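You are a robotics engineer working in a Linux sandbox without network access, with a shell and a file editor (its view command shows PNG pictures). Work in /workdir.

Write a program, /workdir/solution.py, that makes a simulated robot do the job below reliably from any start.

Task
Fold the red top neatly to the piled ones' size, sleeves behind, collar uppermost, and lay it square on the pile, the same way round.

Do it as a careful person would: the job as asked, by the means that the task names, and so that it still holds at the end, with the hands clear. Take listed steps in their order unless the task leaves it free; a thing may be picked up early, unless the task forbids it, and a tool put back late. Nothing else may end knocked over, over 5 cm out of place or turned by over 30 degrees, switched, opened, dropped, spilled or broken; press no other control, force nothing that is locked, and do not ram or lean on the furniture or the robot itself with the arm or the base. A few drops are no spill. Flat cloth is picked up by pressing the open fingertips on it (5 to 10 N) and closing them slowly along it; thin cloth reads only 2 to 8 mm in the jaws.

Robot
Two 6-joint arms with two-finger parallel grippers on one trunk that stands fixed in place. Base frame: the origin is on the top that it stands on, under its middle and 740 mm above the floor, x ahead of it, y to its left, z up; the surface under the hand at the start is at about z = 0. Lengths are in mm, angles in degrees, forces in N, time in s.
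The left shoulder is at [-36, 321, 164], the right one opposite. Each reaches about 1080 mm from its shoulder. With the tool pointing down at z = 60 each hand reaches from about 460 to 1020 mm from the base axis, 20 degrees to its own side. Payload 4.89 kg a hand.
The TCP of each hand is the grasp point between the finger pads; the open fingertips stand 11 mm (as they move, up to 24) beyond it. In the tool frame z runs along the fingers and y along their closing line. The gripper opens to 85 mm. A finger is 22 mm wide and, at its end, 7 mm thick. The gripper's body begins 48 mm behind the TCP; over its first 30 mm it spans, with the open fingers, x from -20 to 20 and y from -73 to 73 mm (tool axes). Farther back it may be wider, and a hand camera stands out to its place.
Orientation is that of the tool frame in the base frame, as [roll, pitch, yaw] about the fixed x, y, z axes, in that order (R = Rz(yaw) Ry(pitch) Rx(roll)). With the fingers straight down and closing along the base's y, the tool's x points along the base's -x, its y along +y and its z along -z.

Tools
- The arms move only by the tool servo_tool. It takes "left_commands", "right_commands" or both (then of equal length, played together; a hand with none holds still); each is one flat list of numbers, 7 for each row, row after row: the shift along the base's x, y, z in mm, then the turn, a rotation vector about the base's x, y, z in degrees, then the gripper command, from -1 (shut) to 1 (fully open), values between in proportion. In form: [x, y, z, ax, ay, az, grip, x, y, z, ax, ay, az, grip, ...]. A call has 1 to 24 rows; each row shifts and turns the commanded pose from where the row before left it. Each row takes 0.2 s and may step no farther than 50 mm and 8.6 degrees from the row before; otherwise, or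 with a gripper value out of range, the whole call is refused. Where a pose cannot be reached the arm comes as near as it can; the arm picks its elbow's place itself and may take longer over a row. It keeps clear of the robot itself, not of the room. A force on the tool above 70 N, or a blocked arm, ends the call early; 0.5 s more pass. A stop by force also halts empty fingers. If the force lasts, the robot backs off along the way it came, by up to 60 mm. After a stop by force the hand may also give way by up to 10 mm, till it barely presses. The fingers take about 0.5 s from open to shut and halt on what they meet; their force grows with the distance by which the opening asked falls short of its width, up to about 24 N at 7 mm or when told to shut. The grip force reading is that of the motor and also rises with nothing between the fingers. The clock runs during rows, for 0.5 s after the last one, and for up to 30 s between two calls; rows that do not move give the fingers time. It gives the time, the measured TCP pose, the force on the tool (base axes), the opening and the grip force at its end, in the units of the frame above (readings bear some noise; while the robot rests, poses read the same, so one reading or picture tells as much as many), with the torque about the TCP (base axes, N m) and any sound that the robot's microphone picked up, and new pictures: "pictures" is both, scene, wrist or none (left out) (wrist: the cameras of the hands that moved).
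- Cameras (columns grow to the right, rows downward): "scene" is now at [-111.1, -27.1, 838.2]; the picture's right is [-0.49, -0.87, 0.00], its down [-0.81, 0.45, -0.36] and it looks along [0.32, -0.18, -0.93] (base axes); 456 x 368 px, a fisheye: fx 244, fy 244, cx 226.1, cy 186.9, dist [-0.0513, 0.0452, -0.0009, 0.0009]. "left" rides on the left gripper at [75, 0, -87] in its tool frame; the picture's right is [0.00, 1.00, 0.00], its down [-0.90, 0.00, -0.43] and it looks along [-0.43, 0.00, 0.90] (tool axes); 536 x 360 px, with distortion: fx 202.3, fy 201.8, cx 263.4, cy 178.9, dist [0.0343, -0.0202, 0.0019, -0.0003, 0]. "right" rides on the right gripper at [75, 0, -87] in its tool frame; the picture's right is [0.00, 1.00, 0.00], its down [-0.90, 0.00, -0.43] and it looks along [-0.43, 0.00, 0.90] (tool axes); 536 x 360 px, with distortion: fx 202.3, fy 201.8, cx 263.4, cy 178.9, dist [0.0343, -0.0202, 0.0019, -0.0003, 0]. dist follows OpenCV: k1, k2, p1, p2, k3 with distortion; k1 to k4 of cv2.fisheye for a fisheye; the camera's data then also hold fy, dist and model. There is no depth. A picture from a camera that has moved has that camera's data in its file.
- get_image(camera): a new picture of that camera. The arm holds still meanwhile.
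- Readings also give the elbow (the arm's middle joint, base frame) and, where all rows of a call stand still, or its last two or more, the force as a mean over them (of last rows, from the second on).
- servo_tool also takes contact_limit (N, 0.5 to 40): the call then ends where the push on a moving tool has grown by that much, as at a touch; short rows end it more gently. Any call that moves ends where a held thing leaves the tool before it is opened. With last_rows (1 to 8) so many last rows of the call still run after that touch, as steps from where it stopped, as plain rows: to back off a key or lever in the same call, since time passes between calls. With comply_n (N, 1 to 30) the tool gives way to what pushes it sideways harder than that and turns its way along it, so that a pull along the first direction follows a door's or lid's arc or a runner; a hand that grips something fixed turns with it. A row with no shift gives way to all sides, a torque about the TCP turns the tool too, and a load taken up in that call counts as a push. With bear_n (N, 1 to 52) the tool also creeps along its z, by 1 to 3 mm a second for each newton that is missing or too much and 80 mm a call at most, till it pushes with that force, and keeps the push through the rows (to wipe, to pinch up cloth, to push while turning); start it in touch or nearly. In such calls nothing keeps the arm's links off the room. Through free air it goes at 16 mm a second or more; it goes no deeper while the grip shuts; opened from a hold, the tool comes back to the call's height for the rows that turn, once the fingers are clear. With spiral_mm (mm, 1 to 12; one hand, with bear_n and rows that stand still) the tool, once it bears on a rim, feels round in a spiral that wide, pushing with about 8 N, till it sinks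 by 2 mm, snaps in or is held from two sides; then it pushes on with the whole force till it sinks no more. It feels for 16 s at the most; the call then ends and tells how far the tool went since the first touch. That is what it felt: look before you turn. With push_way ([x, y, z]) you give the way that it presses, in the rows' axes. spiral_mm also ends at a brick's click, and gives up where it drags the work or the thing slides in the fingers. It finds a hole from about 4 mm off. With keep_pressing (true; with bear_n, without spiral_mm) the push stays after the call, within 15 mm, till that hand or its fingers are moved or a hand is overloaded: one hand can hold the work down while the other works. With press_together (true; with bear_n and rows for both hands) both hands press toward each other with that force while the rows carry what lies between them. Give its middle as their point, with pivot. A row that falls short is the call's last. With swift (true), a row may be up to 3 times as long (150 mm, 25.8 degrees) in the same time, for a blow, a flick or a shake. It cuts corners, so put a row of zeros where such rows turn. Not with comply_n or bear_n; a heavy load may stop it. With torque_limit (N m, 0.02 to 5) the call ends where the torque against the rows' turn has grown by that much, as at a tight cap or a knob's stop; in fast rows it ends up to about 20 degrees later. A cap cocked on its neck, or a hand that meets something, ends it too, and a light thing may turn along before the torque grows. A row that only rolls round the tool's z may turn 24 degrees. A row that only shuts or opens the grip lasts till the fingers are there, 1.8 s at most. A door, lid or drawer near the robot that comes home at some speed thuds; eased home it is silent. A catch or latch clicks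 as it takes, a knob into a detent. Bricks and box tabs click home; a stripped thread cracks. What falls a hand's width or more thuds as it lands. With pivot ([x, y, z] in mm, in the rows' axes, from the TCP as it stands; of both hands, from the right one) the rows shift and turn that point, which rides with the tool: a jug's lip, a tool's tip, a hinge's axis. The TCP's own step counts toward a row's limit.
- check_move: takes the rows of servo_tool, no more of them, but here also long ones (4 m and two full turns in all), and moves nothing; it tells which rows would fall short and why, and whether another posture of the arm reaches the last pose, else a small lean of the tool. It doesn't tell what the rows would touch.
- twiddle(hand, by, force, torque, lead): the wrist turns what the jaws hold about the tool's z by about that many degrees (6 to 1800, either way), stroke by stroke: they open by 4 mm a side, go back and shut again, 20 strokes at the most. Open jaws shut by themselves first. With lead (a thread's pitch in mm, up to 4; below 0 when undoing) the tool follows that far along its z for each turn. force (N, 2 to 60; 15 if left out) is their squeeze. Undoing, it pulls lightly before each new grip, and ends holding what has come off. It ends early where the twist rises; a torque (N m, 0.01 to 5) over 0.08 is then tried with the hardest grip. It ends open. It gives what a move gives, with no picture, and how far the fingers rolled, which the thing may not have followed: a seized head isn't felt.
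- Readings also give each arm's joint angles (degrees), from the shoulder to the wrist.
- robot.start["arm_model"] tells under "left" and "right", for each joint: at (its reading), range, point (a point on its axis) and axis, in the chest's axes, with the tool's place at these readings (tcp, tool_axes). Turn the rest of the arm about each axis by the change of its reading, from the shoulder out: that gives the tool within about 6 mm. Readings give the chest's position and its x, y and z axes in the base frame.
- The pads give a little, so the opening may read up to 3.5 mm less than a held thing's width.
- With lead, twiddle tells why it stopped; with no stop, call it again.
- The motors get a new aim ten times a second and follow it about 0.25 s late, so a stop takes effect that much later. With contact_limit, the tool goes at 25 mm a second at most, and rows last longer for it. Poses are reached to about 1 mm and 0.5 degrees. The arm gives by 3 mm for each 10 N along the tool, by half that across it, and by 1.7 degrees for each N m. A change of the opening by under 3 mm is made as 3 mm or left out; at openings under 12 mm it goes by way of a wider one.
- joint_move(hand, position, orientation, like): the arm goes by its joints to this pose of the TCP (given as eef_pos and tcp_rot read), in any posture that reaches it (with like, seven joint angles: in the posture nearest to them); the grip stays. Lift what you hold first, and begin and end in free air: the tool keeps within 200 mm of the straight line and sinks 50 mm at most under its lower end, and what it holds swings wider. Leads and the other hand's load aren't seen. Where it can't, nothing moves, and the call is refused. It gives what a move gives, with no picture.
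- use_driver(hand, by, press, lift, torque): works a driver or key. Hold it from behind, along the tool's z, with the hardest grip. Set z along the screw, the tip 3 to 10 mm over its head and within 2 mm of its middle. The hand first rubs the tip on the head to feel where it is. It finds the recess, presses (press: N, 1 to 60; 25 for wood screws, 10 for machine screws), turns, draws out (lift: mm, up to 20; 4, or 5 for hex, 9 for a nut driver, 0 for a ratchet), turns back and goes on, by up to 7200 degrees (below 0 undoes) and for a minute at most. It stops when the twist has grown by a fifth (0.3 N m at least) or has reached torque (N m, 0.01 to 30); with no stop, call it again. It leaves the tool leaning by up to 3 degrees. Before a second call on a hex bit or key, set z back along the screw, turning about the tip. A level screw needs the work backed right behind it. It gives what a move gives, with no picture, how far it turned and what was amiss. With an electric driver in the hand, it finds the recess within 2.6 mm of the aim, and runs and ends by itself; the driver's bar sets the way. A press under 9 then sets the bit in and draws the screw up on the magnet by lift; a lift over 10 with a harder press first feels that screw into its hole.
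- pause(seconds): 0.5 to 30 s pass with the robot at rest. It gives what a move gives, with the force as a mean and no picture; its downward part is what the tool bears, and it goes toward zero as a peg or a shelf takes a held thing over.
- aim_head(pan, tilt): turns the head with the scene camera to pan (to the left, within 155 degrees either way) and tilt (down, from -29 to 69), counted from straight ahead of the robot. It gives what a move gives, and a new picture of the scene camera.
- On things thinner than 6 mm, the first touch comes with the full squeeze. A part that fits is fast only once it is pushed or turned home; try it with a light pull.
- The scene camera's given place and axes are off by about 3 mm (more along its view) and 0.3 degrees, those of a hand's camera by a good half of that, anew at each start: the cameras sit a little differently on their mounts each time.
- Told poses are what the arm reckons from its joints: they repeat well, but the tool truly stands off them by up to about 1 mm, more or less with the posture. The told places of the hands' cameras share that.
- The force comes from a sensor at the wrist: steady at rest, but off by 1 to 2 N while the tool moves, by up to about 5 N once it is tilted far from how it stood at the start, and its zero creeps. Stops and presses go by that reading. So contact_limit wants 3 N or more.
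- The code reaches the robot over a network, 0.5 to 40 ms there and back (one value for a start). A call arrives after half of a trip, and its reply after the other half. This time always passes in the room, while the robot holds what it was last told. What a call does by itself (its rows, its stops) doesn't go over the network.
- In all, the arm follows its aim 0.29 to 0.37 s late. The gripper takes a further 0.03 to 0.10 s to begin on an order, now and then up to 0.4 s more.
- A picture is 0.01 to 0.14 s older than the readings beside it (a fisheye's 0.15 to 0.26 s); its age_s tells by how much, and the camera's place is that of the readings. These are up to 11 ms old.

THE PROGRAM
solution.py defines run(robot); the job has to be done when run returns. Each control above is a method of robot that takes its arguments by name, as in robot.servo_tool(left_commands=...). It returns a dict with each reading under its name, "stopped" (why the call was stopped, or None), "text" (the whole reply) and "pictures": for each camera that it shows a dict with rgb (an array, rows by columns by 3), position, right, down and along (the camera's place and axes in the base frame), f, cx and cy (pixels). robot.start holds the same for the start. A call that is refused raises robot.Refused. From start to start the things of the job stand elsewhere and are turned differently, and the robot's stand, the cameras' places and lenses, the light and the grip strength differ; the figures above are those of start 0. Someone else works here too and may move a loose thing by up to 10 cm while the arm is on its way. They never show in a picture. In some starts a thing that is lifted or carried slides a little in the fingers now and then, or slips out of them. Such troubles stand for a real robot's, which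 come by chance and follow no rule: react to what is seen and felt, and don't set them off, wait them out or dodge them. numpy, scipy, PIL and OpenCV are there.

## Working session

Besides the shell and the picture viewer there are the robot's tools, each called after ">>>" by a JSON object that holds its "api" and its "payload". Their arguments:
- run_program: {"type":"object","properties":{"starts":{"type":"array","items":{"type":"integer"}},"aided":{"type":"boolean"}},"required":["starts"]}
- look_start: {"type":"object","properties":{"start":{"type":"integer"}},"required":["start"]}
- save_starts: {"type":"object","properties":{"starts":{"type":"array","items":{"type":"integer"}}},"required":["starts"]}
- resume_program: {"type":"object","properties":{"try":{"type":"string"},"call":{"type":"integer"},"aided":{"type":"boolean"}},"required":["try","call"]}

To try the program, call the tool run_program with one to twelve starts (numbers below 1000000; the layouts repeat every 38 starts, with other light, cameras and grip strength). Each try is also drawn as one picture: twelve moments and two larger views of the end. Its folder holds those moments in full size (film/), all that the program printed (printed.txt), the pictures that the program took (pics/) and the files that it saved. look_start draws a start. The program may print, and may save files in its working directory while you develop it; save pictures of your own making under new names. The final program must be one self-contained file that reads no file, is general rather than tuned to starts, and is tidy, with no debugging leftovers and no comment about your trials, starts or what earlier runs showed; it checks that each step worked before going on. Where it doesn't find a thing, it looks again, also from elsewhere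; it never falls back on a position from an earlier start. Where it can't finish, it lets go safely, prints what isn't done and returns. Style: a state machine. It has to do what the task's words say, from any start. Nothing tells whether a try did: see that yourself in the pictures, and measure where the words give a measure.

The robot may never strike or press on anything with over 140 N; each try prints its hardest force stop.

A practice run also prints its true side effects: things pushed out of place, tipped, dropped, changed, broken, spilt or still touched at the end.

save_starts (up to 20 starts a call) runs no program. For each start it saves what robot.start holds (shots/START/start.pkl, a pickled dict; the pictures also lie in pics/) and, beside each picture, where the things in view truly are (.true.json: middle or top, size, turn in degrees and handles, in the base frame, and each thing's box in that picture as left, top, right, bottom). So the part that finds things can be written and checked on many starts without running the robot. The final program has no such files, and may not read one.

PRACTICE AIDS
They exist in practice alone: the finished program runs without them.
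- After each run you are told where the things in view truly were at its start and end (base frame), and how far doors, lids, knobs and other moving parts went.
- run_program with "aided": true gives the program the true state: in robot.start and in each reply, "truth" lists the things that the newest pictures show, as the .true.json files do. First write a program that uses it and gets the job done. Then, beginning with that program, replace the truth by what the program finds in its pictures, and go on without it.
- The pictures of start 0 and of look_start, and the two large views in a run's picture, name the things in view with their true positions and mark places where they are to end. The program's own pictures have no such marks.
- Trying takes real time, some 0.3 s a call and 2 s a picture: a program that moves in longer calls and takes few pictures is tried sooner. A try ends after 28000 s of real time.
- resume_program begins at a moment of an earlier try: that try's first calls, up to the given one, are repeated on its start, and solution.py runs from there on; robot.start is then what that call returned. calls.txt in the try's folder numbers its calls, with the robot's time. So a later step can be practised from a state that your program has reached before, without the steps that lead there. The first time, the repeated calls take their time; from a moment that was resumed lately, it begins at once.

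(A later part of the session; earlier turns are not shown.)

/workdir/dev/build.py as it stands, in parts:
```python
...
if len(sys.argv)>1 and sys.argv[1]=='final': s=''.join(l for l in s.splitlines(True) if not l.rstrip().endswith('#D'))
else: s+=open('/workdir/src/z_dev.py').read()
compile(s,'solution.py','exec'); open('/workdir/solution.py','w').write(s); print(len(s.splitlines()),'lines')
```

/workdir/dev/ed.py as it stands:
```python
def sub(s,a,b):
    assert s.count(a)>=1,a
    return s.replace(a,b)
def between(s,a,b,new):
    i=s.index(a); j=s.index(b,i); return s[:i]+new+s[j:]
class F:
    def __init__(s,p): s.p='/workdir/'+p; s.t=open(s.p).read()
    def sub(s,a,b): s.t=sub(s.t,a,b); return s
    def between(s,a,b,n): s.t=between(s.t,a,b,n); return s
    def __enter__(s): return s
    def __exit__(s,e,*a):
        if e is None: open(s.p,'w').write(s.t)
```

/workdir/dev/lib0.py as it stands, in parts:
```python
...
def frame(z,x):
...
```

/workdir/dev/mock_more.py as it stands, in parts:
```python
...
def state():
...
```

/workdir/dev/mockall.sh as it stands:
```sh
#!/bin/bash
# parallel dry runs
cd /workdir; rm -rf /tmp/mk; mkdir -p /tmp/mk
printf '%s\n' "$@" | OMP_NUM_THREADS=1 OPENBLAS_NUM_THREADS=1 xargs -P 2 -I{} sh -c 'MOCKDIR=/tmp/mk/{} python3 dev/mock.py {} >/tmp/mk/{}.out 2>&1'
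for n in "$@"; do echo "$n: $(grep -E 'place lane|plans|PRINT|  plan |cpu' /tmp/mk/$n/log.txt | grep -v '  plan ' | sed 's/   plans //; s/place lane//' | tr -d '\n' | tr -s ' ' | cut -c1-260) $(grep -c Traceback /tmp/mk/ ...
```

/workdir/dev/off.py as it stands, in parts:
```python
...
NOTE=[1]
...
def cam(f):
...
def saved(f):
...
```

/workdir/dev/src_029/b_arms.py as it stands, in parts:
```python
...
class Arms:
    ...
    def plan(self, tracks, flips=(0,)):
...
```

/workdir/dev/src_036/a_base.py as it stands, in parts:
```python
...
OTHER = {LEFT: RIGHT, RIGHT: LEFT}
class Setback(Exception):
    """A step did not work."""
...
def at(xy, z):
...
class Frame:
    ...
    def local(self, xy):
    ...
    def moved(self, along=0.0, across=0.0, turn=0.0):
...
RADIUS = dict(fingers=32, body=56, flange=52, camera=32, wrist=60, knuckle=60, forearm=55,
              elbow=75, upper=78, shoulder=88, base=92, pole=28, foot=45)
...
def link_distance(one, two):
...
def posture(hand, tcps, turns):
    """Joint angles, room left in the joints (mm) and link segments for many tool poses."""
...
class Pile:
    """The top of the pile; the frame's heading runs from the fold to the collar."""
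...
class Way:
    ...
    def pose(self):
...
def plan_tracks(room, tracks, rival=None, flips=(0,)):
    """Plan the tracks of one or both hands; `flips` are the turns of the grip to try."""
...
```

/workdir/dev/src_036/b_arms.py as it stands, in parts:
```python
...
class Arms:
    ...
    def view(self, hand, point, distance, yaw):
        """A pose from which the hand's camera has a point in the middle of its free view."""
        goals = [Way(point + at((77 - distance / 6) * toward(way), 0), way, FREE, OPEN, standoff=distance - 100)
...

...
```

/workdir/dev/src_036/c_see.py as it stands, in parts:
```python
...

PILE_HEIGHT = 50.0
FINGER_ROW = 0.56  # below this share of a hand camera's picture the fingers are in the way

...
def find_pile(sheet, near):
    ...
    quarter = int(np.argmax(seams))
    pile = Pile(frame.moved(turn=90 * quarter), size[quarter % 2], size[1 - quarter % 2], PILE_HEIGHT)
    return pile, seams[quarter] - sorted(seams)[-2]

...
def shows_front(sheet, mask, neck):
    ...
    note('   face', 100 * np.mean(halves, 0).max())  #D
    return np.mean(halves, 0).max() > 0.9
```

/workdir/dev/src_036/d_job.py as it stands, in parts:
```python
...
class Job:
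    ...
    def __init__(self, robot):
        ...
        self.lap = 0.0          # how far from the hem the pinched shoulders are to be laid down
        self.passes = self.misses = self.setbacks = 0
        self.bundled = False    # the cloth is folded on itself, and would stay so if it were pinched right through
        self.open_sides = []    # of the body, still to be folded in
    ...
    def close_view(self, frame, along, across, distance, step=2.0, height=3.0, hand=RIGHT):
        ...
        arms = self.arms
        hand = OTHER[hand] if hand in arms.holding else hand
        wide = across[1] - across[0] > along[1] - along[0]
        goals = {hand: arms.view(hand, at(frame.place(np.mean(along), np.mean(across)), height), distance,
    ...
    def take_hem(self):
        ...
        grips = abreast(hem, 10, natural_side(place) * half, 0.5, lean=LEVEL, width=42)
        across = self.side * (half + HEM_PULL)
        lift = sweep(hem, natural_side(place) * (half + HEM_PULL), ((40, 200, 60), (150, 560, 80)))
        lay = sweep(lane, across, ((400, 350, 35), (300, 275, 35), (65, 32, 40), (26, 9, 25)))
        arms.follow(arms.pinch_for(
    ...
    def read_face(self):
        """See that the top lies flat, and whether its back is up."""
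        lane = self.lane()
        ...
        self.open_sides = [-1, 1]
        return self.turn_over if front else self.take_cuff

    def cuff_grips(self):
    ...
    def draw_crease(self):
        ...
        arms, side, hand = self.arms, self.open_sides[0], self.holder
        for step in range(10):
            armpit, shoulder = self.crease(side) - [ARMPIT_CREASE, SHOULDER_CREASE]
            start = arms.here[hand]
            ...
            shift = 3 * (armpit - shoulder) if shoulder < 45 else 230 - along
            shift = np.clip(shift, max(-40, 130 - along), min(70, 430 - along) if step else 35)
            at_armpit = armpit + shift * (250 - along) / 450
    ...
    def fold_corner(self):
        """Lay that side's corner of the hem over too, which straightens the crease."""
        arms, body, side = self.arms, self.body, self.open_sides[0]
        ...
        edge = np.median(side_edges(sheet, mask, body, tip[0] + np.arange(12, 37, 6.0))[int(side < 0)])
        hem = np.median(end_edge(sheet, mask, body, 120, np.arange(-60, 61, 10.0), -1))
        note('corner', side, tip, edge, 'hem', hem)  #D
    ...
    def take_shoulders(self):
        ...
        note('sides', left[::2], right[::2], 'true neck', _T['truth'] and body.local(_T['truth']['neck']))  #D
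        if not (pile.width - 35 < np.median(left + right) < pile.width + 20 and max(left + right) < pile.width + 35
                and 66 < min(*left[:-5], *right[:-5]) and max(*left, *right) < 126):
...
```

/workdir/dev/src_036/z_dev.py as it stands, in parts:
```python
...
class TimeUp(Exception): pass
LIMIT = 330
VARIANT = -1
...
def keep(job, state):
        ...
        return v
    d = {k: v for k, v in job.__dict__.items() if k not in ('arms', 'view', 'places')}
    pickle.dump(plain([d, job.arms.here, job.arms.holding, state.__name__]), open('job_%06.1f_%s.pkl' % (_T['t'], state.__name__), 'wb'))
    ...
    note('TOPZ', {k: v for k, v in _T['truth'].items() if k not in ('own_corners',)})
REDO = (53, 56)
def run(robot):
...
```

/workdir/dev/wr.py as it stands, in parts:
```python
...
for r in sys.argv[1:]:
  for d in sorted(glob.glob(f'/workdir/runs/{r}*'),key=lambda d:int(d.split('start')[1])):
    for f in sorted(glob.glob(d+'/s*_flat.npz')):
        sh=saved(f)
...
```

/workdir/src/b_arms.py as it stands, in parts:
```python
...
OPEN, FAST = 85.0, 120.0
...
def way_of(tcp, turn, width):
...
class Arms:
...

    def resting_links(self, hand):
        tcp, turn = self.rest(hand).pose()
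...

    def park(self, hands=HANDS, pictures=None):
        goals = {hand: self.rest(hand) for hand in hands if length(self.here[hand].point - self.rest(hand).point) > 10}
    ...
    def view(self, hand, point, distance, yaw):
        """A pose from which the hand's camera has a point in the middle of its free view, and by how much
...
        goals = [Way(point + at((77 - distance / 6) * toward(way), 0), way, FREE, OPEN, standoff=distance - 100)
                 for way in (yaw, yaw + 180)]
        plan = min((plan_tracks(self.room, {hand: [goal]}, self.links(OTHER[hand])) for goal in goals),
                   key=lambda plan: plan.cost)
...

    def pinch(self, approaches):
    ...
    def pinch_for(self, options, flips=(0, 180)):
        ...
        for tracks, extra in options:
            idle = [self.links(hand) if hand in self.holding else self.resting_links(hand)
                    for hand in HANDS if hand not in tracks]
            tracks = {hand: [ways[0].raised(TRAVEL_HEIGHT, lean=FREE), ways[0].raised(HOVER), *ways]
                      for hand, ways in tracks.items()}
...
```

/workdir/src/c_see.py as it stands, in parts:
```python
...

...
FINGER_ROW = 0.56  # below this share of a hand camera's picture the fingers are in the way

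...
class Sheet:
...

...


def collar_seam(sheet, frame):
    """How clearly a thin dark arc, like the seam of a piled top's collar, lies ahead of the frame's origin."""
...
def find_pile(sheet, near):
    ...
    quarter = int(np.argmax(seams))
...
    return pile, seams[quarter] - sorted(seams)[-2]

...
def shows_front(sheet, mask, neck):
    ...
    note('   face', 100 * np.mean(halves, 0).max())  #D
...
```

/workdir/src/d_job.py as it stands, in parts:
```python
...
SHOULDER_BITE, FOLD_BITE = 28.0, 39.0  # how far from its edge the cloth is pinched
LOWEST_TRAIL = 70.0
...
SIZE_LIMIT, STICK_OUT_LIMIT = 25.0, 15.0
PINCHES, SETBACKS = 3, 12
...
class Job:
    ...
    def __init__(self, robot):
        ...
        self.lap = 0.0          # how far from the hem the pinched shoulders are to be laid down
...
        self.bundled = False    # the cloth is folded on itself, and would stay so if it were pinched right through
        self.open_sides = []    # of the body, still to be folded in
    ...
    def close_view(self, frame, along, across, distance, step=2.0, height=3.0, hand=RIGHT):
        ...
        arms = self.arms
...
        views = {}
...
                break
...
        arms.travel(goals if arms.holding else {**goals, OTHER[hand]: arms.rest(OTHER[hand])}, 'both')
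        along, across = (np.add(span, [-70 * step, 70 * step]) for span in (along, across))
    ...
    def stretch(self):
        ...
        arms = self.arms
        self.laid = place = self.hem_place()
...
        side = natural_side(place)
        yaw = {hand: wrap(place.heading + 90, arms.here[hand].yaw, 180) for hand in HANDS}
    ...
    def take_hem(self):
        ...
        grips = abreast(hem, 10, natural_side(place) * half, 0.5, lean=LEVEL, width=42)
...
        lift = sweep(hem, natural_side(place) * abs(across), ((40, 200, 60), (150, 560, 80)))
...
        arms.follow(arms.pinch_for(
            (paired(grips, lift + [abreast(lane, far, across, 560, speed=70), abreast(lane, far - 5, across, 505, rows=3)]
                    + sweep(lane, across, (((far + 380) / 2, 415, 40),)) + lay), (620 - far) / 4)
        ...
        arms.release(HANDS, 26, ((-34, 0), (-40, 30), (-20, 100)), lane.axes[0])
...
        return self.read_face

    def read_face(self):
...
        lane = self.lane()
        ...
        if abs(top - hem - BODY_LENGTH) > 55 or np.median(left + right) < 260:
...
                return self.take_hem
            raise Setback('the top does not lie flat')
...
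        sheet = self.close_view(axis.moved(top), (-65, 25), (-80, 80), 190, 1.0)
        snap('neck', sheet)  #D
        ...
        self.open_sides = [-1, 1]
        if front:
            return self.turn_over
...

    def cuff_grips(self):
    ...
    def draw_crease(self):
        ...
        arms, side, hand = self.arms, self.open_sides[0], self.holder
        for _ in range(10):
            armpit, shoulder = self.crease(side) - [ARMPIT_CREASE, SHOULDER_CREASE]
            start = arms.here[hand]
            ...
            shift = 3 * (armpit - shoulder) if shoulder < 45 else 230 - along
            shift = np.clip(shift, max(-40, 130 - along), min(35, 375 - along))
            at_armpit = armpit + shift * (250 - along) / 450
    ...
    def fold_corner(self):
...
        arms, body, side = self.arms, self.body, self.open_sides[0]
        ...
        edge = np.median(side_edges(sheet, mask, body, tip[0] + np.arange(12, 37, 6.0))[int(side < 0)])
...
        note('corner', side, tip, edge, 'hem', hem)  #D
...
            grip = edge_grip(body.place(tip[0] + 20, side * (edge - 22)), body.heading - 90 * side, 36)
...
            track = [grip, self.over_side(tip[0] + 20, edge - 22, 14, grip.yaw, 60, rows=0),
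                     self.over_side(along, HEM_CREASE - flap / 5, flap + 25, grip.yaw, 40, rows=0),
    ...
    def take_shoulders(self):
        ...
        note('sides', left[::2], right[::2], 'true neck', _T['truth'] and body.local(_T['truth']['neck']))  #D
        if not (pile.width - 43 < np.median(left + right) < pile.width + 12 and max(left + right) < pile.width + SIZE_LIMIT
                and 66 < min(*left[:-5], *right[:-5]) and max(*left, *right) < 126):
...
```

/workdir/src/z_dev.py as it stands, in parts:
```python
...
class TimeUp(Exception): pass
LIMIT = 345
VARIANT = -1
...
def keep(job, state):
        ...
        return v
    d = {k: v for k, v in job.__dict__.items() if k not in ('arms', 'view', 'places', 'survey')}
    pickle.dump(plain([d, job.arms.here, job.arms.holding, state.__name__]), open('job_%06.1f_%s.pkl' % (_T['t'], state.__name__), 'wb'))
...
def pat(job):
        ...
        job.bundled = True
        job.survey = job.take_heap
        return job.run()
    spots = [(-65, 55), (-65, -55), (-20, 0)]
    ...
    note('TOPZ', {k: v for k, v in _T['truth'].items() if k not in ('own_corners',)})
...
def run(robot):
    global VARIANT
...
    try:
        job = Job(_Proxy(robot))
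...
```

View /workdir/dev/v.png

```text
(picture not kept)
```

```bash
cd /workdir; cp -r src dev/src_036; cat > /tmp/e3.py <<'EOF'
import sys; sys.path.insert(0,'/workdir/dev')
from ed import *
with F('src/b_arms.py') as f:
    f.sub('''has a point in the middle of its free view."""''', '''has a point in the middle of its free view, and by how much
        its line of sight passes that arm's shoulder."""''')
    f.sub("        return way_of(*plan.ways[hand][0].pose(), OPEN)\n", '''        sight = np.array([plan.links['camera'][0], point[:, None]])
        gap = min(link_distance(sight, plan.links[part])[0] - RADIUS[part] for part in ('shoulder', 'upper'))
        note('   sight', hand, gap, plan.cost)  #D
        return way_of(*plan.ways[hand][0].pose(), OPEN), gap if plan.sound else -np.inf
''')
with F('src/c_see.py') as f:
    f.sub("return np.mean(halves, 0).max() > 0.9", "return np.mean(halves, 0).max() > 1.25")
    f.sub("PILE_HEIGHT = 50.0\n", "PILE_HEIGHT, PILE_RIM = 50.0, 4.0  # the rounded rim is too dark to show as blue\n")
    f.sub("    pile = Pile(frame.moved(turn=90 * quarter), size[quarter % 2], size[1 - quarter % 2], PILE_HEIGHT)\n",
          "    pile = Pile(frame.moved(turn=90 * quarter), *np.roll(size, quarter) + 2 * PILE_RIM, PILE_HEIGHT)\n")
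    f.sub("def collar_seam(", '''def wrinkles(sheet, region):
    """The contrast of the ridges in a region of cloth."""
    fine, coarse = (cv2.GaussianBlur(lightness(sheet), (0, 0), sigma / sheet.step) for sigma in (2.5, 9))
    return np.percentile(np.r_[0, abs(fine - coarse)[region & sheet.seen]], 96)


def collar_seam(''')
with F('src/d_job.py') as f:
    f.between("        hand = OTHER[hand] if hand in arms.holding else hand\n", "        arms.travel(goals if", '''        middle = at(frame.place(np.mean(along), np.mean(across)), height)
        yaw = frame.heading + (0 if across[1] - across[0] > along[1] - along[0] else 90)
        views = {}
        for hand in (hand for hand in (hand, OTHER[hand]) if hand not in arms.holding):
            views[hand] = arms.view(hand, middle, distance, yaw)
            if views[hand][1] > 45:
                break
        hand = max(views, key=lambda hand: views[hand][1])
        goals = {hand: views[hand][0]}
''')
    f.sub("min(70, 430 - along) if step else 35)", "min(35, 375 - along))")
    f.sub("        for step in range(10):\n            armpit", "        for _ in range(10):\n            armpit")
    f.between("        hem = np.median(end_edge(sheet, mask, body, 120,", "            track = [grip, self.over_side(tip[0]", '''        hem = min(np.median(end_edge(sheet, mask, body, 120, np.arange(-60, 61, 10.0), -1)), 5)
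        reach = np.hypot(edge, max(tip[0] - hem, 0))
        note('corner', side, tip, edge, 'hem', hem)  #D
        if reach > HEM_CREASE + 14:
            grip = edge_grip(body.place(tip[0] + 20, side * (edge - 22)), body.heading - 90 * side, 36)
            flap, along = max(reach - 22 - HEM_CREASE, 12), hem + 20
''')
    f.sub('''"""Lay that side's corner of the hem over too, which straightens the crease."""''', '''"""Lay that side's corner of the hem over too, back on the line of the hem, which straightens the crease."""''')
    f.sub("pile.width - 35 < np.median(left + right) < pile.width + 20 and max(left + right) < pile.width + 35", "pile.width - 43 < np.median(left + right) < pile.width + 12 and max(left + right) < pile.width + SIZE_LIMIT")
    f.between("        lay = sweep(lane, across, ((400", "        arms.follow(arms.pinch_for(\n", '''        lay = sweep(lane, across, LAYS[_T['lay']][0]) + sweep(lane, self.side * (half + 1), ((26, 9, 25),))
''')
    f.sub("        across = self.side * (half + HEM_PULL)\n        lift = sweep(hem, natural_side(place) * (half + HEM_PULL),", "        across = self.side * (half + LAYS[_T['lay']][1])\n        lift = sweep(hem, natural_side(place) * abs(across),")
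    f.sub("        return self.read_face\n", "        self.laid, self.lays = lane, self.lays + 1\n        return self.read_face\n")
    f.sub("        self.laid = place = self.hem_place()\n", "        self.laid = place = self.hem_place()\n        self.lays = 0\n")
    f.sub("        self.passes = self.misses = self.setbacks = 0\n", "        self.passes = self.lays = self.misses = self.setbacks = 0\n")
    f.sub('''            raise Setback('the top does not lie flat')
''', '''            if self.lays < 3:
                return self.take_hem
            raise Setback('the top does not lie flat')
        rumpled = wrinkles(sheet, (abs(lane.local(sheet.xy) - [170, 0]) < [90, 100]).all(-1))
        note('WRINKLES', _T['lay'], 1000 * rumpled, 'length', top - hem, 'hem', hem + 135, 'waist', waist, chest)  #D
        if more_lays(): return self.take_hem  #D
''')
    f.sub("        return self.turn_over if front else self.take_cuff\n", '''        if front:
            return self.turn_over
        return self.take_hem if rumpled > SMOOTH * (1 + (self.lays - 1) / 4) else self.take_cuff
''')
    f.sub("LOWEST_TRAIL = 70.0\n", "LOWEST_TRAIL = 70.0\nSMOOTH = 0.095  # the contrast of wrinkles above which the top is laid flat anew\n")
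    f.sub('"""See that the top lies flat, and whether its back is up."""', '"""See that the top lies flat and smooth, and whether its back is up."""')
with F('src/z_dev.py') as f:
    f.sub("LIMIT = 330", "LIMIT = 345")
    f.sub("        job.survey = job.take_heap\n        return job.run()", "        return job.run(job.take_heap)")
    f.sub("REDO = (53, 56)", '''REDO = (61, 65)
LAYS = dict(A=(((400, 350, 35), (300, 275, 35), (65, 32, 40)), 9),
            B=(((385, 355, 35), (270, 300, 35), (155, 205, 35), (52, 45, 35)), 9),
            C=(((385, 355, 35), (270, 300, 35), (155, 205, 35), (52, 45, 35)), 3),
            D=(((370, 355, 35), (240, 290, 35), (120, 190, 35), (38, 45, 35)), 9))
_T['lay'] = 'A'; _T['lays'] = 0
def more_lays():
    _T['lays'] += 1
    _T['lay'] = 'ABCD'[(VARIANT + _T['lays']) % 4] if _T['lays'] < 4 else 'B'
    if _T['lays'] > 4 and _T['t'] < 260: globals()['LIMIT'] = max(LIMIT, _T['t'] + 140)
    return _T['lays'] < 4''')
    f.sub("    VARIANT = _variant()\n", "    VARIANT = _variant(); _T['lay'] = 'ABCD'[VARIANT % 4]\n")
    f.sub("('arms', 'view', 'places')", "('arms', 'view', 'places', 'survey')")
    f.sub("        return job.run(job.take_heap)", "        job.survey = job.take_heap\n        return job.run()")
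EOF
python3 /tmp/e3.py; python3 dev/build.py; grep -n "wrinkles\|close_view\|def view" dev/mock_more.py | head; bash dev/mockall.sh 1 11; grep -h sight /tmp/mk/*/log.txt | tr -s ' ' | tr '\n' ';' | cut -c1-1200; tail -2 /tmp/mk/1/log.txt; tail -3 /tmp/mk/1.out
```

```text
1984 lines
1:  1 [140. 240.] -52.5 5[('left', -34, 40), ('right', -26, 20), ('left', -30, 40), ('right', -22, 40), ('left', -28, 40), ('right', -20, 40), ('left', -27, 40), ('right', -19, 24), ('left', 0, 40), ('right', 8, 40)][('right', 0, 40)][('left', 0, 40)][('left+righ 0
11:  1 [ 160. -240.] 45.0 4 -1 [540. 80.] -135.0 4[('left', -33, 39), ('right', -25, 40), ('left', -29, 40), ('right', -21, 40), ('left', -27, 35), ('right', -19, 35), ('left', -26, 40), ('right', -18, 40), ('left', -1, 40), ('right', 7, 40)][('right', 0, 40)][('l 0
 sight right 361.4 0.0; sight right 418.3 0.0; sight right 336.8 0.0; sight right 421.0 0.1; sight right 418.3 0.0; sight right 336.8 0.0; sight right 421.0 0.1; sight right 418.3 0.0; sight right 336.8 0.0; sight right 421.0 0.1; sight right 418.3 0.0; sight right 336.8 0.0; sight right 352.5 0.0; sight right 421.0 0.1; sight right 418.3 0.0; sight right 336.8 0.0; sight right 352.5 0.0; sight right 421.0 0.1; sight right 418.3 0.0; sight right 336.8 0.0; sight right 352.5 0.0; sight right 421.0 0.1; sight right 418.3 0.0; sight right 336.8 0.0; sight right 352.5 0.0; sight right 421.0 0.1; sight right 418.3 0.0; sight right 336.8 0.0; sight right 352.5 0.0; sight right 421.0 0.1; sight right 418.3 0.0; sight right 336.8 0.0; sight right 352.5 0.0; sight right 421.0 0.1; sight right 418.3 0.0; sight right 336.8 0.0; sight right 352.5 0.0; sight right 421.0 0.1; sight right 418.3 0.0; sight right 336.8 0.0; sight right 352.5 0.0; sight right 421.0 0.1; sight right 418.3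 0.0; sight right 336.8 0.0; sight right 352.5 0.0; sight right 421.0 0.1; sight right 418.3 0.0; sight right 336.8 0.0; sight right 352.5 0.0; sight right 421.0 0.1; sight right 373.8 0.0; sight right 418.3 0.0; sig
PRINT Not done: the top is not folded on the pile.
cpu 56.8
take_hem: the hem does not lie open
take_hem: the hem does not lie open
Not done: the top is not folded on the pile.
```

```bash
cd /workdir; cat dev/mock_more.py | cut -c1-220; grep -vE "^#|sight|plan" /tmp/mk/1/log.txt | sed -n 12,30p | cut -c1-160
```

```text
def _truth(name):
    return [t for t in json.load(open(f'/workdir/shots/{N}/pics/000_scene.true.json'))['things'] if name in t['name']]
def state():
    import inspect
    return [f.function for f in inspect.stack(0)]
def find_pile(sheet, near):
    t=_truth('blue')
    if not t: t=[dict(centre=[560,-300],yaw=118)]
    return Pile(Frame(np.array(t[0]['centre'][:2]), t[0]['yaw']+90), 195,195,PILE_HEIGHT), 1
_blue=Sheet.blue
_red=Sheet.red
def red(s):
    st=state()
    if 'take_heap' in st: return _red(s)
    if 'verify' in st: return JOB.room.pile.distance(s.xy)<0
    if 'lay_on_pile' in st: return abs(JOB.package.local(s.xy)).max(-1)<100
    if 'fold_in_half' in st or 'take_shoulders' in st:
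        l=JOB.body.local(s.xy); return (abs(l[...,1])<98)&(l[...,0]>(0 if s.step<2 else 130))&(l[...,0]<405)
    if 'draw_crease' in st:
        l=JOB.body.local(s.xy); p=JOB.arms.here[JOB.holder].point; c=abs(JOB.body.local(p)[1]); R=395 if JOB.open_sides[0]<0 else 410; e=(R*R-c*c-p[2]**2)/(2*(R+c))
        return (abs(l[...,1])<e)&(l[...,0]>0)&(l[...,0]<400)
    if 'flat_view' in st:
        l=JOB.lane().local(s.xy)
        return (abs(l[...,1])<142+l[...,0]/15)&(l[...,0]>0)&(l[...,0]<400)|(abs(abs(l[...,1])-165)<30)&(l[...,0]>300)&(l[...,0]<490)
    return np.ones(s.seen.shape,bool)
Sheet.red=red
_tip=find_tip
def find_tip(sh,m,away):
    if 'hand_over' not in state(): return _tip(sh,m,away)
    f=JOB.chosen['trail '+JOB.holder]; a=90 if JOB.passes==0 else 0
    return f.place(a+25),f.heading,f.place(a)
def find_hem(sh,m): return (JOB.lane() if 'read_face' in state() else JOB.hem_place()),283,0
def find_neck(sh,m,start): return JOB.lane().place(405)
def shows_front(sh,m,n): return False
_spindle=find_spindle
def find_spindle(sh):
    p=_spindle(sh)
    if 'clear_shoulder' in state():
        a=p-ARM_BASE[:2]; p=ARM_BASE[:2]+a*231/length(a)
    return p
def snap(*a): pass
SKIP_TURN=False
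def keep(*a): pass
def servo_fix(f):
    def g(s,**k):
        r=f(s,**k)
        if 'clear_shoulder' in state() and r['right_width']<3: r['right_width']=10
        return r
    return g
Mock.servo_tool=servo_fix(Mock.servo_tool)
def find_hanging_body(*a): return 40,290,260
Job.watch_pile=lambda s:None
SIZE_LIMIT=230.0
place lane 1 [140. 240.] -52.5 5
side cost 1 0.4
side cost -1 5.3
side 1
STATE take_heap
STATE hand_over
place trail left [ 180. -120.] 75.0 2
tip [90.  0.] 0 height 350
hang 630.0
STATE hand_over
place trail right [180. 100.] -60.0 3
tip [0. 0.] 0 height 530
hang 900.0
STATE stretch
place hem [400. -20.] 180.0 1
   pull 742.0 0.0
   pull 794.0 0.0
   pull 846.0 1.9
   pull 872.0 3.0
```

```bash
cd /workdir; python3 - <<'EOF'
import sys; sys.path.insert(0,'/workdir/dev')
from ed import *
with F('dev/mock_more.py') as f:
    f.sub("(JOB.lane() if 'read_face' in state() else JOB.hem_place())","JOB.laid")
    f.t+="def wrinkles(*a): return 0.05\n"
EOF
bash dev/mockall.sh 11 22 | cut -c1-60; grep -h sight /tmp/mk/11/log.txt | tr -s ' ' | tr '\n' ';' | cut -c1-900; for n in 11 22; do grep -E "PRINT|cpu|  plan [0-9]+ -" /tmp/mk/$n/log.txt | cut -c1-150; done
```

```text
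11:  1 [ 160. -240.] 45.0 4 -1 [540. 80.] -135.0 4[('left', 
22:  1 [ 120. -240.] 52.5 14 -1 [400. 200.] -120.0 28[('left
 sight right 373.8 0.0; sight right 418.3 0.0; sight right 311.6 0.0; sight right 124.2 0.0; sight right 311.6 0.0; sight right 124.2 0.0; sight right 311.6 0.0; sight right 124.2 0.0; sight right 311.6 0.0; sight right 398.8 0.0; sight right 365.5 0.0; sight left 360.0 0.2; sight left 383.5 0.1; sight left 400.1 0.0; sight left 400.1 0.0; sight left 400.3 0.1; sight right 180.0 0.0; sight right 365.5 0.0; sight right 180.0 0.0; sight right 311.1 0.0; sight right 373.8 0.0; sight right 292.7 0.0; sight right 368.1 0.0;
  plan 336 -18 -17.9 wrist/upper right 14 16 [-114.  306.  166.] [39. -7.] [ 79.  31.  81. 112. 130. -91.]
PRINT Done.
cpu 25.8
  plan 356 -20 -20.1 wrist/upper right 14 16 [-111.  305.  166.] [39. -7.] [ 79.  31.  81. 112. 130. -91.]
PRINT Done.
cpu 32.0
```

```bash
cd /workdir; python3 - <<'EOF'
import sys; sys.path.insert(0,'/workdir/dev')
from ed import *
with F('src/b_arms.py') as f:
    f.sub("plan_tracks(self.room, {hand: [goal]}, self.links(OTHER[hand]))", "plan_tracks(self.room, {hand: [goal]}, self.idle_links(OTHER[hand]))")
    f.between("    def resting_links(self, hand):", "    def park(", '''    def idle_links(self, hand):
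        """Where an arm will be while the other works: at rest, unless it holds cloth."""
        tcp, turn = (self.here[hand] if hand in self.holding else self.rest(hand)).pose()
        return posture(hand, tcp[None], turn[None])[2]

''')
    f.sub('''            idle = [self.links(hand) if hand in self.holding else self.resting_links(hand)
                    for hand in HANDS if hand not in tracks]
''', '''            idle = [self.idle_links(hand) for hand in HANDS if hand not in tracks]
''')
EOF
grep -n resting_links src/*.py; python3 dev/build.py; bash dev/mockall.sh 0 3 | cut -c1-60;  for n in 0 3; do grep -E "PRINT|cpu|  plan [0-9]+ -" /tmp/mk/$n/log.txt | cut -c1-150; done
```

```text
1984 lines
0:  1 [ 220. -240.] 30.0 2 -1 [660. 80.] -142.5 0[('left', -
3:  1 [ 100. -220.] 45.0 16 -1 [440. 120.] -135.0 19[('left'
  plan 187 -20 -20.2 fingers/body right 3 4 [ 278. -190.  349.] [ 19. -58.] [-26. -28. 115.  35. 129. -86.]
PRINT Done.
cpu 20.9
  plan 100 -3 -3.1 knuckle/body left 12 13 [  22. -128.   26.] [ 7. -7.] [ 77.  23. 107. 122.  95.  32.]
  plan 233 -2 -3.1 body/knuckle right 0 7 [ 205. -125.  285.] [15. 13.] [ 40. -13. 106.  72.  90.  -5.]
  plan 246 -4 -4.4 room right 0 28 [ 192. -298.    0.] [ 35. -35.] [ -33.   -4.  152.   99.   99. -173.]
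  plan 100 -3 -3.1 knuckle/body left 12 13 [  22. -128.   26.] [ 7. -7.] [ 77.  23. 107. 122.  95.  32.]
  plan 233 -2 -3.1 body/knuckle right 0 7 [ 205. -125.  285.] [15. 13.] [ 40. -13. 106.  72.  90.  -5.]
  plan 246 -4 -4.4 room right 0 28 [ 192. -298.    0.] [ 35. -35.] [ -33.   -4.  152.   99.   99. -173.]
  plan 100 -3 -3.1 knuckle/body left 12 13 [  22. -128.   26.] [ 7. -7.] [ 77.  23. 107. 122.  95.  32.]
  plan 233 -2 -3.1 body/knuckle right 0 7 [ 205. -125.  285.] [15. 13.] [ 40. -13. 106.  72.  90.  -5.]
  plan 246 -4 -4.4 room right 0 27 [ 192. -298.    0.] [ 35. -35.] [ -33.   -4.  152.   99.   99. -173.]
PRINT Done.
cpu 27.7
```

>>> {"api": "run_program", "payload": {"starts": [61,62,65,66,67,68], "aided": true}}

```text
start 61: the program ran to its end; ended at 345 s after 131 calls; force stops 0; side effects: thermal top is still touched; picture: runs/037_start61/film.png
truly, at the start (base frame, mm): red thermal top middle [207.0, -18.0, 27.0], its own corners (two of the hem, then the upper outer ends) [[279.0, -82.0, 2.0], [94.0, 55.0, 4.0], [181.0, 28.0, 1.0], [224.0, -20.0, 1.0]], the middle of its top edge [119.0, -39.0, 2.0], 16% lying open; folded blue thermal top middle [515.0, -223.0, 39.0], turned 119.0 degrees; folded green thermal top middle [521.0, -232.0, 13.0], turned 116.0 degrees
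truly, at the end (base frame, mm): red thermal top middle [249.0, 109.0, 150.0], its own corners (two of the hem, then the upper outer ends) [[204.0, -110.0, 5.0], [274.0, 270.0, 530.0], [316.0, 230.0, 228.0], [240.0, 28.0, 11.0]], the middle of its top edge [307.0, 160.0, 73.0], 22% lying open; folded blue thermal top middle [515.0, -223.0, 39.0], turned 119.0 degrees; folded green thermal top middle [521.0, -232.0, 13.0], turned 116.0 degrees; star knob middle [-113.0, 113.0, 12.0], turned 135.0 degrees
take_hem: the hem does not lie open
take_hem: the cloth lies out of reach
take_hem: the cloth lies out of reach
take_hem: the cloth lies out of reach
take_hem: the cloth lies out of reach
take_hem: the cloth lies out of reach
take_hem: the cloth lies out of reach

start 62: the program ran to its end; ended at 282 s after 120 calls; force stops 0; side effects: none; picture: runs/037_start62/film.png
truly, at the start (base frame, mm): red thermal top middle [360.0, -30.0, 27.0], its own corners (two of the hem, then the upper outer ends) [[446.0, -72.0, 2.0], [232.0, 11.0, 4.0], [323.0, 8.0, 1.0], [377.0, -27.0, 1.0]], the middle of its top edge [281.0, -73.0, 2.0], 16% lying open; folded blue thermal top middle [513.0, -307.0, 39.0], turned 154.0 degrees; folded green thermal top middle [538.0, -303.0, 13.0], turned 152.0 degrees
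truly, at the end (base frame, mm): red thermal top middle [531.0, -288.0, 67.0], its own corners (two of the hem, then the upper outer ends) [[484.0, -313.0, 64.0], [535.0, -361.0, 67.0], [454.0, -330.0, 64.0], [518.0, -341.0, 66.0]], the middle of its top edge [473.0, -376.0, 58.0], 22% lying open; folded blue thermal top middle [513.0, -307.0, 39.0], turned 154.0 degrees; folded green thermal top middle [538.0, -303.0, 13.0], turned 152.0 degrees
Done.

start 65: the program ran to its end; ended at 348 s after 124 calls; force stops 0; side effects: none; picture: runs/037_start65/film.png
truly, at the start (base frame, mm): red thermal top middle [217.0, -15.0, 27.0], its own corners (two of the hem, then the upper outer ends) [[304.0, -59.0, 2.0], [91.0, 27.0, 4.0], [182.0, 23.0, 1.0], [235.0, -13.0, 1.0]], the middle of its top edge [138.0, -57.0, 2.0], 16% lying open; folded blue thermal top middle [476.0, -212.0, 39.0], turned 118.0 degrees; folded green thermal top middle [482.0, -221.0, 13.0], turned 116.0 degrees
truly, at the end (base frame, mm): red thermal top middle [284.0, -32.0, 6.0], its own corners (two of the hem, then the upper outer ends) [[569.0, 17.0, 4.0], [298.0, 245.0, 12.0], [224.0, 130.0, 15.0], [457.0, -80.0, 8.0]], the middle of its top edge [375.0, 67.0, 4.0], 80% lying open; folded green thermal top middle [482.0, -222.0, 13.0], turned 116.0 degrees; folded blue thermal top middle [470.0, -222.0, 39.0], turned 124.0 degrees
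take_hem: the hem does not lie open

start 66: the program ran to its end; ended at 346 s after 144 calls; force stops 1, the hardest at 79 N; side effects: thermal top is still touched; picture: runs/037_start66/film.png
truly, at the start (base frame, mm): red thermal top middle [193.0, 11.0, 27.0], its own corners (two of the hem, then the upper outer ends) [[250.0, -66.0, 2.0], [99.0, 106.0, 4.0], [178.0, 62.0, 1.0], [210.0, 6.0, 1.0]], the middle of its top edge [103.0, 10.0, 2.0], 16% lying open; folded blue thermal top middle [443.0, -219.0, 39.0], turned 153.0 degrees; folded green thermal top middle [468.0, -215.0, 13.0], turned 151.0 degrees
truly, at the end (base frame, mm): red thermal top middle [243.0, -72.0, 7.0], its own corners (two of the hem, then the upper outer ends) [[492.0, 34.0, 2.0], [254.0, 168.0, 10.0], [142.0, 46.0, 8.0], [404.0, -74.0, 6.0]], the middle of its top edge [302.0, 51.0, 5.0], 74% lying open; folded blue thermal top middle [443.0, -220.0, 39.0], turned 154.0 degrees; folded green thermal top middle [468.0, -216.0, 13.0], turned 151.0 degrees; star knob middle [-184.0, 113.0, 12.0], turned 135.0 degrees
take_hem: the cloth lies out of reach
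take_hem: a move was stopped: stopped in row 3 (right hand): the force on the tool passed its limit at 79 N (the readings are from after the stop); the commanded pose is now the measured one
hand_over: the cloth slipped out of the fingers
take_hem: the hem does not lie open
take_hem: the cloth lies out of reach
take_hem: the cloth lies out of reach

start 67: the program ran to its end; ended at 348 s after 142 calls; force stops 0; side effects: thermal top is still touched; picture: runs/037_start67/film.png
truly, at the start (base frame, mm): red thermal top middle [265.0, -121.0, 27.0], its own corners (two of the hem, then the upper outer ends) [[351.0, -166.0, 2.0], [139.0, -77.0, 4.0], [230.0, -83.0, 1.0], [283.0, -119.0, 1.0]], the middle of its top edge [185.0, -162.0, 2.0], 16% lying open; folded blue thermal top middle [489.0, -341.0, 39.0], turned 135.0 degrees; folded green thermal top middle [504.0, -345.0, 13.0], turned 132.0 degrees
truly, at the end (base frame, mm): red thermal top middle [362.0, -164.0, 203.0], its own corners (two of the hem, then the upper outer ends) [[375.0, -221.0, 523.0], [249.0, 112.0, 8.0], [325.0, -217.0, 17.0], [436.0, -206.0, 318.0]], the middle of its top edge [405.0, -238.0, 153.0], 21% lying open
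take_hem: the hem does not lie open
take_hem: the cloth lies out of reach
take_hem: the cloth lies out of reach
take_hem: the cloth lies out of reach
take_hem: the hem does not lie open

start 68: the program ran to its end; ended at 347 s after 126 calls; force stops 0; side effects: thermal top is still touched; picture: runs/037_start68/film.png
truly, at the start (base frame, mm): red thermal top middle [238.0, -39.0, 27.0], its own corners (two of the hem, then the upper outer ends) [[320.0, -91.0, 2.0], [117.0, 16.0, 4.0], [207.0, 3.0, 1.0], [256.0, -38.0, 1.0]], the middle of its top edge [155.0, -72.0, 2.0], 16% lying open; folded blue thermal top middle [460.0, -234.0, 39.0], turned 120.0 degrees; folded green thermal top middle [468.0, -243.0, 13.0], turned 118.0 degrees
truly, at the end (base frame, mm): red thermal top middle [239.0, -11.0, 20.0], its own corners (two of the hem, then the upper outer ends) [[238.0, 65.0, 118.0], [266.0, 239.0, 5.0], [166.0, 116.0, 1.0], [436.0, -12.0, 1.0]], the middle of its top edge [326.0, 113.0, 5.0], 72% lying open; folded blue thermal top middle [460.0, -234.0, 39.0], turned 120.0 degrees; folded green thermal top middle [468.0, -243.0, 13.0], turned 118.0 degrees; star knob middle [-113.0, 113.0, 12.0], turned 135.0 degrees
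take_hem: the cloth lies out of reach
take_hem: the cloth lies out of reach
take_hem: the cloth lies out of reach
take_hem: the cloth lies out of reach
take_hem: the cloth lies out of reach
take_hem: the cloth lies out of reach
```

```bash
cd /workdir; for s in 61 62 65 66 67 68; do echo == $s; grep -E "^WRINK|^PRINT|^hem|place lane|^side -?1$|^neck|TOPZ|^FINAL|^package|^sides|^corner" runs/037_start$s/log.txt | tr -s ' ' | sed 's/\.0\b//g' | cut -c1-150 | uniq | head -26; done
```

```text
== 61
place lane 1 [ 140. -280.] 60 10
place lane -1 [500. 120.] -135 13
side 1
hem [355. 20.] 178 275 0.4
WRINKLES B 73.9 length 416 hem -11 waist 4 6
hem [ 344. -231.] 143 288 1.3
PRINT take_hem: the hem does not lie open
hem [366. 18.] 178 272 0.7
WRINKLES C 73.7 length 411 hem -9 waist -13 -15
hem [ 143. -280.] 57 276 1.3
PRINT take_hem: the cloth lies out of reach
hem [ 143. -281.] 57 274 1.5
PRINT take_hem: the cloth lies out of reach
hem [ 142. -281.] 57 274 1.3
PRINT take_hem: the cloth lies out of reach
hem [333. 20.] 181 265 1.4
WRINKLES D 41.8 length 406 hem -21 waist -8.5 -9
hem [ 135. -289.] 59 272 1.8
PRINT take_hem: the cloth lies out of reach
hem [ 135. -289.] 59 272 1.8
PRINT take_hem: the cloth lies out of reach
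hem [ 136. -288.] 59 274 1.8
PRINT take_hem: the cloth lies out of reach
== 62
place lane 1 [ 160. -240.] 45 7
place lane -1 [460. 120.] -127.5 10
side 1
hem [371. -27.] 176 264 1.9
WRINKLES C 120.8 length 419 hem -15 waist 4 6
hem [ 159. -245.] 46 264 2.8
WRINKLES D 36.6 length 409 hem 0 waist 6 8
hem [ 160. -241.] 45 275 0.8
WRINKLES A 32.4 length 398 hem 8 waist 1 2
hem [ 162. -240.] 45 269 1.3
WRINKLES B 28 length 404 hem 3 waist 0 2
neck [268. 3.] true [267. 2.] front False TRUE -1
corner -1 [-1. 85.] 89 hem 1
corner 1 [ 62. 137.] 134 hem 5
sides [ 84. 87. 90. 92. 95. 95. 95. 95. 95. 95. 95. 96. 98. 98. 98. 101. 101.] [87. 88. 89. 91. 91. 91. 91. 92. 94. 94. 92. 94. 94. 94. 92. 91. 89.] t
package 3 200.9 196.5 out 8.9 pile 204 201.4
package -0.6 204.3 200.9 out 4.1 pile 204 201.4
FINAL [-1. -2.] astray [1. 3.] [] true neck [85. -1.]
PRINT Done.
TOPZ {'name': 'red thermal top', 'centre': [531, -288, 68], 'corners': [[487, -179, 66], [395, -355, 52], [547, -434, 57], [642, -272, 70]], 'top_z': 
TOPZ (-65, 55) 95
TOPZ (-65, -55) 94
TOPZ (-20, 0) 94
package -0.3 204.7 202.2 out 4.5 pile 204 201.4
TOPZ {'name': 'red thermal top', 'centre': [531, -288, 67], 'corners': [[487, -178, 64], [395, -355, 52], [547, -434, 57], [643, -271, 68]], 'top_z': 
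== 65
place lane 1 [ 120. -240.] 52.5 12
place lane -1 [480. 120.] -135 18
side 1
hem [317. 27.] 178 274 0.7
WRINKLES B 223.5 length 397 hem -3 waist -14 -10.5
hem [283. -3.] 232 268 2
PRINT take_hem: the hem does not lie open
hem [307. 34.] 179 274 0.9
WRINKLES C 56.9 length 411 hem -10 waist -11.5 -7.5
hem [ 124. -246.] 48 267 1.7
WRINKLES D 72.9 length 399 hem -3 waist -2 0
hem [ 122. -236.] 51 276 0.9
WRINKLES A 69.2 length 393 hem 5 waist -4 -1
neck [259. -7.] true [259. -7.] front True TRUE 1
hem [326. 27.] 178 278 0.3
WRINKLES B 172.5 length 396 hem 5 waist 3 3
neck [263. -9.] true [263. -5.] front False TRUE -1
hem [ 121. -243.] 54 275 0.6
WRINKLES B 102.3 length 411 hem -6 waist -0.5 0
neck [265. -19.] true [264. -17.] front False TRUE -1
== 66
place lane 1 [ 120. -280.] 60 18
place lane -1 [440. 120.] -135 19
side 1
hem [320. -16.] 177 276 0.5
WRINKLES C 42.9 length 418 hem -15 waist 1 1
hem [ 119. -290.] 59 269 1.4
PRINT take_hem: the cloth lies out of reach
hem [ 117. -288.] 58 271 1.4
PRINT take_hem: a move was stopped: stopped in row 3 (right hand): the force on the tool passed its limit at 79 N (the readings are from after the sto
PRINT hand_over: the cloth slipped out of the fingers
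hem [269. 5.] 179 270 2
hem [292. -48.] 240 262 8.9
PRINT take_hem: the hem does not lie open
hem [283. 1.] 176 268 1.5
WRINKLES D 59.7 length 421 hem -23 waist -2 -1.5
hem [ 121. -294.] 60 275 1.6
PRINT take_hem: the cloth lies out of reach
hem [ 120. -294.] 60 272 1.7
PRINT take_hem: the cloth lies out of reach
hem [ 120. -295.] 60 273 1.5
== 67
place lane 1 [ 120. -280.] 45 10
place lane -1 [ 280. -260.] 105 23
side 1
hem [342. -22.] 180 277 0.4
WRINKLES D 110.5 length 421 hem -13 waist 13 16
hem [111. -72.] -38 295 1.8
PRINT take_hem: the hem does not lie open
hem [339. -18.] 177 271 0.9
WRINKLES A 32.8 length 386 hem 7 waist -7 -10
hem [ 124. -275.] 42 269 0.8
PRINT take_hem: the cloth lies out of reach
hem [ 124. -275.] 42 268 0.8
PRINT take_hem: the cloth lies out of reach
hem [ 125. -274.] 42 267 0.9
PRINT take_hem: the cloth lies out of reach
hem [324. -15.] 176 266 1.5
WRINKLES B 61.4 length 401 hem -15 waist -2 -0.5
hem [123. -77.] -41 281 1.4
PRINT take_hem: the hem does not lie open
== 68
place lane 1 [ 140. -240.] 60 13
place lane -1 [400. 200.] -120 25
side 1
hem [361. 17.] 179 275 0.8
WRINKLES A 138.9 length 419 hem -15 waist 2 1
hem [ 137. -245.] 62 268 1.4
PRINT take_hem: the cloth lies out of reach
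hem [ 136. -245.] 61 269 1.2
PRINT take_hem: the cloth lies out of reach
hem [ 137. -245.] 61 268 1.3
PRINT take_hem: the cloth lies out of reach
hem [388. 22.] 178 278 0.4
WRINKLES B 34.9 length 407 hem -18 waist -9 -13
hem [ 128. -246.] 57 280 0.5
WRINKLES C 74.9 length 386 hem 4 waist -14 -14.5
hem [ 144. -246.] 58 270 0.9
PRINT take_hem: the cloth lies out of reach
hem [ 146. -245.] 58 272 0.6
PRINT take_hem: the cloth lies out of reach
hem [ 145. -245.] 58 270 0.7
PRINT take_hem: the cloth lies out of reach
hem [341. 13.] 180 275 0.6
WRINKLES D 73 length 418 hem -13 waist 2 3.5
neck [265. 7.] true [263. 7.] front False TRUE -1
```

```bash
cd /workdir; cat > dev/lays.py <<'EOF'
import sys,glob,re; sys.path.insert(0,'/workdir/dev')
from off import *
NOTE[0]=0; out=[]
for r in sys.argv[1:]:
  for d in sorted(glob.glob(f'/workdir/runs/{r}*'),key=lambda d:int(d.split('start')[1])):
    W=re.findall(r'WRINKLES (\w+) ([\d.]+)',open(d+'/log.txt').read())
    for f in sorted(glob.glob(d+'/s*_flat.npz')):
        sh=saved(f)
        if sh.along[0]>0 or sh.along[-1]<500: continue
        v=1000*wrinkles(sh,(abs(sh.frame.local(sh.xy)-[170,0])<[90,100]).all(-1)); k=[a for a,b in W if abs(float(b)-v)<1.5]
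        im=np.clip(sh.rgb,0,255).astype(np.uint8)[::-1,::-1,::-1][30:310,50:280].copy(); im=cv2.resize(im,(184,224),interpolation=cv2.INTER_AREA)
        cv2.putText(im,f[15:-9].replace('_start','/')+' %s %.0f'%(k[:1],v),(2,12),0,.42,(0,255,255),1,cv2.LINE_AA); out.append((k[:1],im))
ims=[i for _,i in sorted(out,key=lambda o:o[0])]
while len(ims)%8: ims.append(ims[0]*0)
cv2.imwrite('/workdir/dev/v.png',np.vstack([np.hstack(ims[i:i+8]) for i in range(0,len(ims),8)]))
EOF
python3 dev/lays.py 037
```

```text
(no output)
```

View /workdir/dev/v.png

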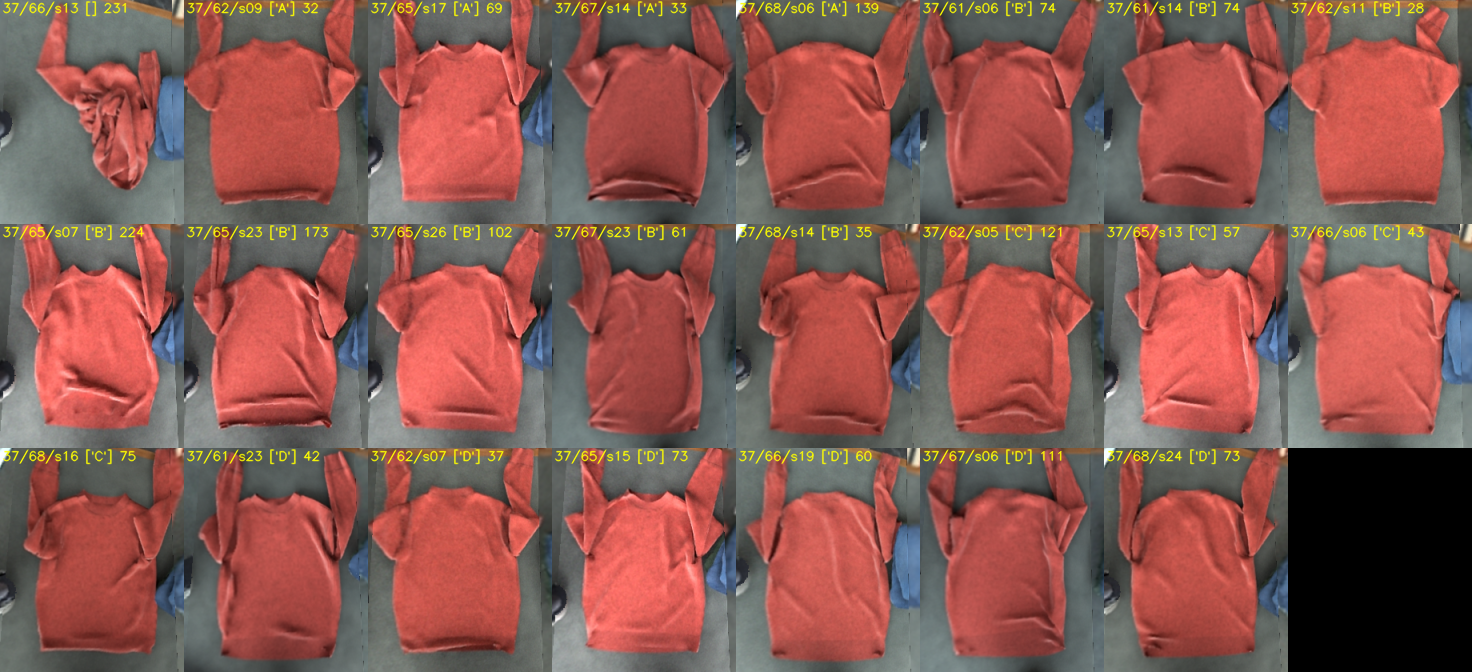

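```bash
cd /workdir; awk '/out of reach/{p++} p==1{print} /STATE stretch/{if(p==1) exit}' runs/037_start66/log.txt | grep -v "^      T" | tr -s ' ' | cut -c1-210 | head -50; python3 - <<'EOF'
import sys; sys.path.insert(0,'dev')
from off import *
for d,P,s in (('037_start66',(-130,113,12),28),('037_start65',(476,-212,45),50)):
    ims=[]
    for f in sorted(glob.glob(f'runs/{d}/pics/*_scene.png'))[1:]:
        c=cam(f); u,v=project(c,np.array(P,float)); u,v=int(u),int(v)
        z=cv2.resize(np.pad(c['rgb'],((60,60),(60,60),(0,0)))[v+60-s:v+60+s,u+60-s:u+60+s,::-1],(100,100),interpolation=cv2.INTER_CUBIC).copy()
        cv2.putText(z,os.path.basename(f)[:3],(2,11),0,.4,(0,255,255),1,cv2.LINE_AA); ims.append(z)
    ims=ims[:60]
    while len(ims)%15: ims.append(ims[0]*0)
    cv2.imwrite(f'/tmp/{d}.png',np.vstack([np.hstack(ims[i:i+15]) for i in range(0,len(ims),15)]))
cv2.imwrite('dev/v.png',np.vstack([cv2.imread(f'/tmp/037_start{n}.png') for n in (66,65)]))
EOF
```

```text
#33 servo11 t=83.0 r=670 [ 29. -217. 79.] w34.9 f[-0. 1. 0.] [ 217. -328. 91.] w34.9 f[ 1. -2. -1.] left hand out of reach, approached as far as the arm can: row 8 (row 8: the arm would meet the other arm; shor
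ASTRAY right 58 [ 225. -334. 109.] [ 4. 72.]
ASTRAY left 60 [ 21. -216. 109.] [11. 20.]
 plan 489 -30 -37.1 wrist/wrist left 0 13 [ 16. -228. 40.] [50. 42.] [ 60. 36. 121. 176. 153. 41.]
```

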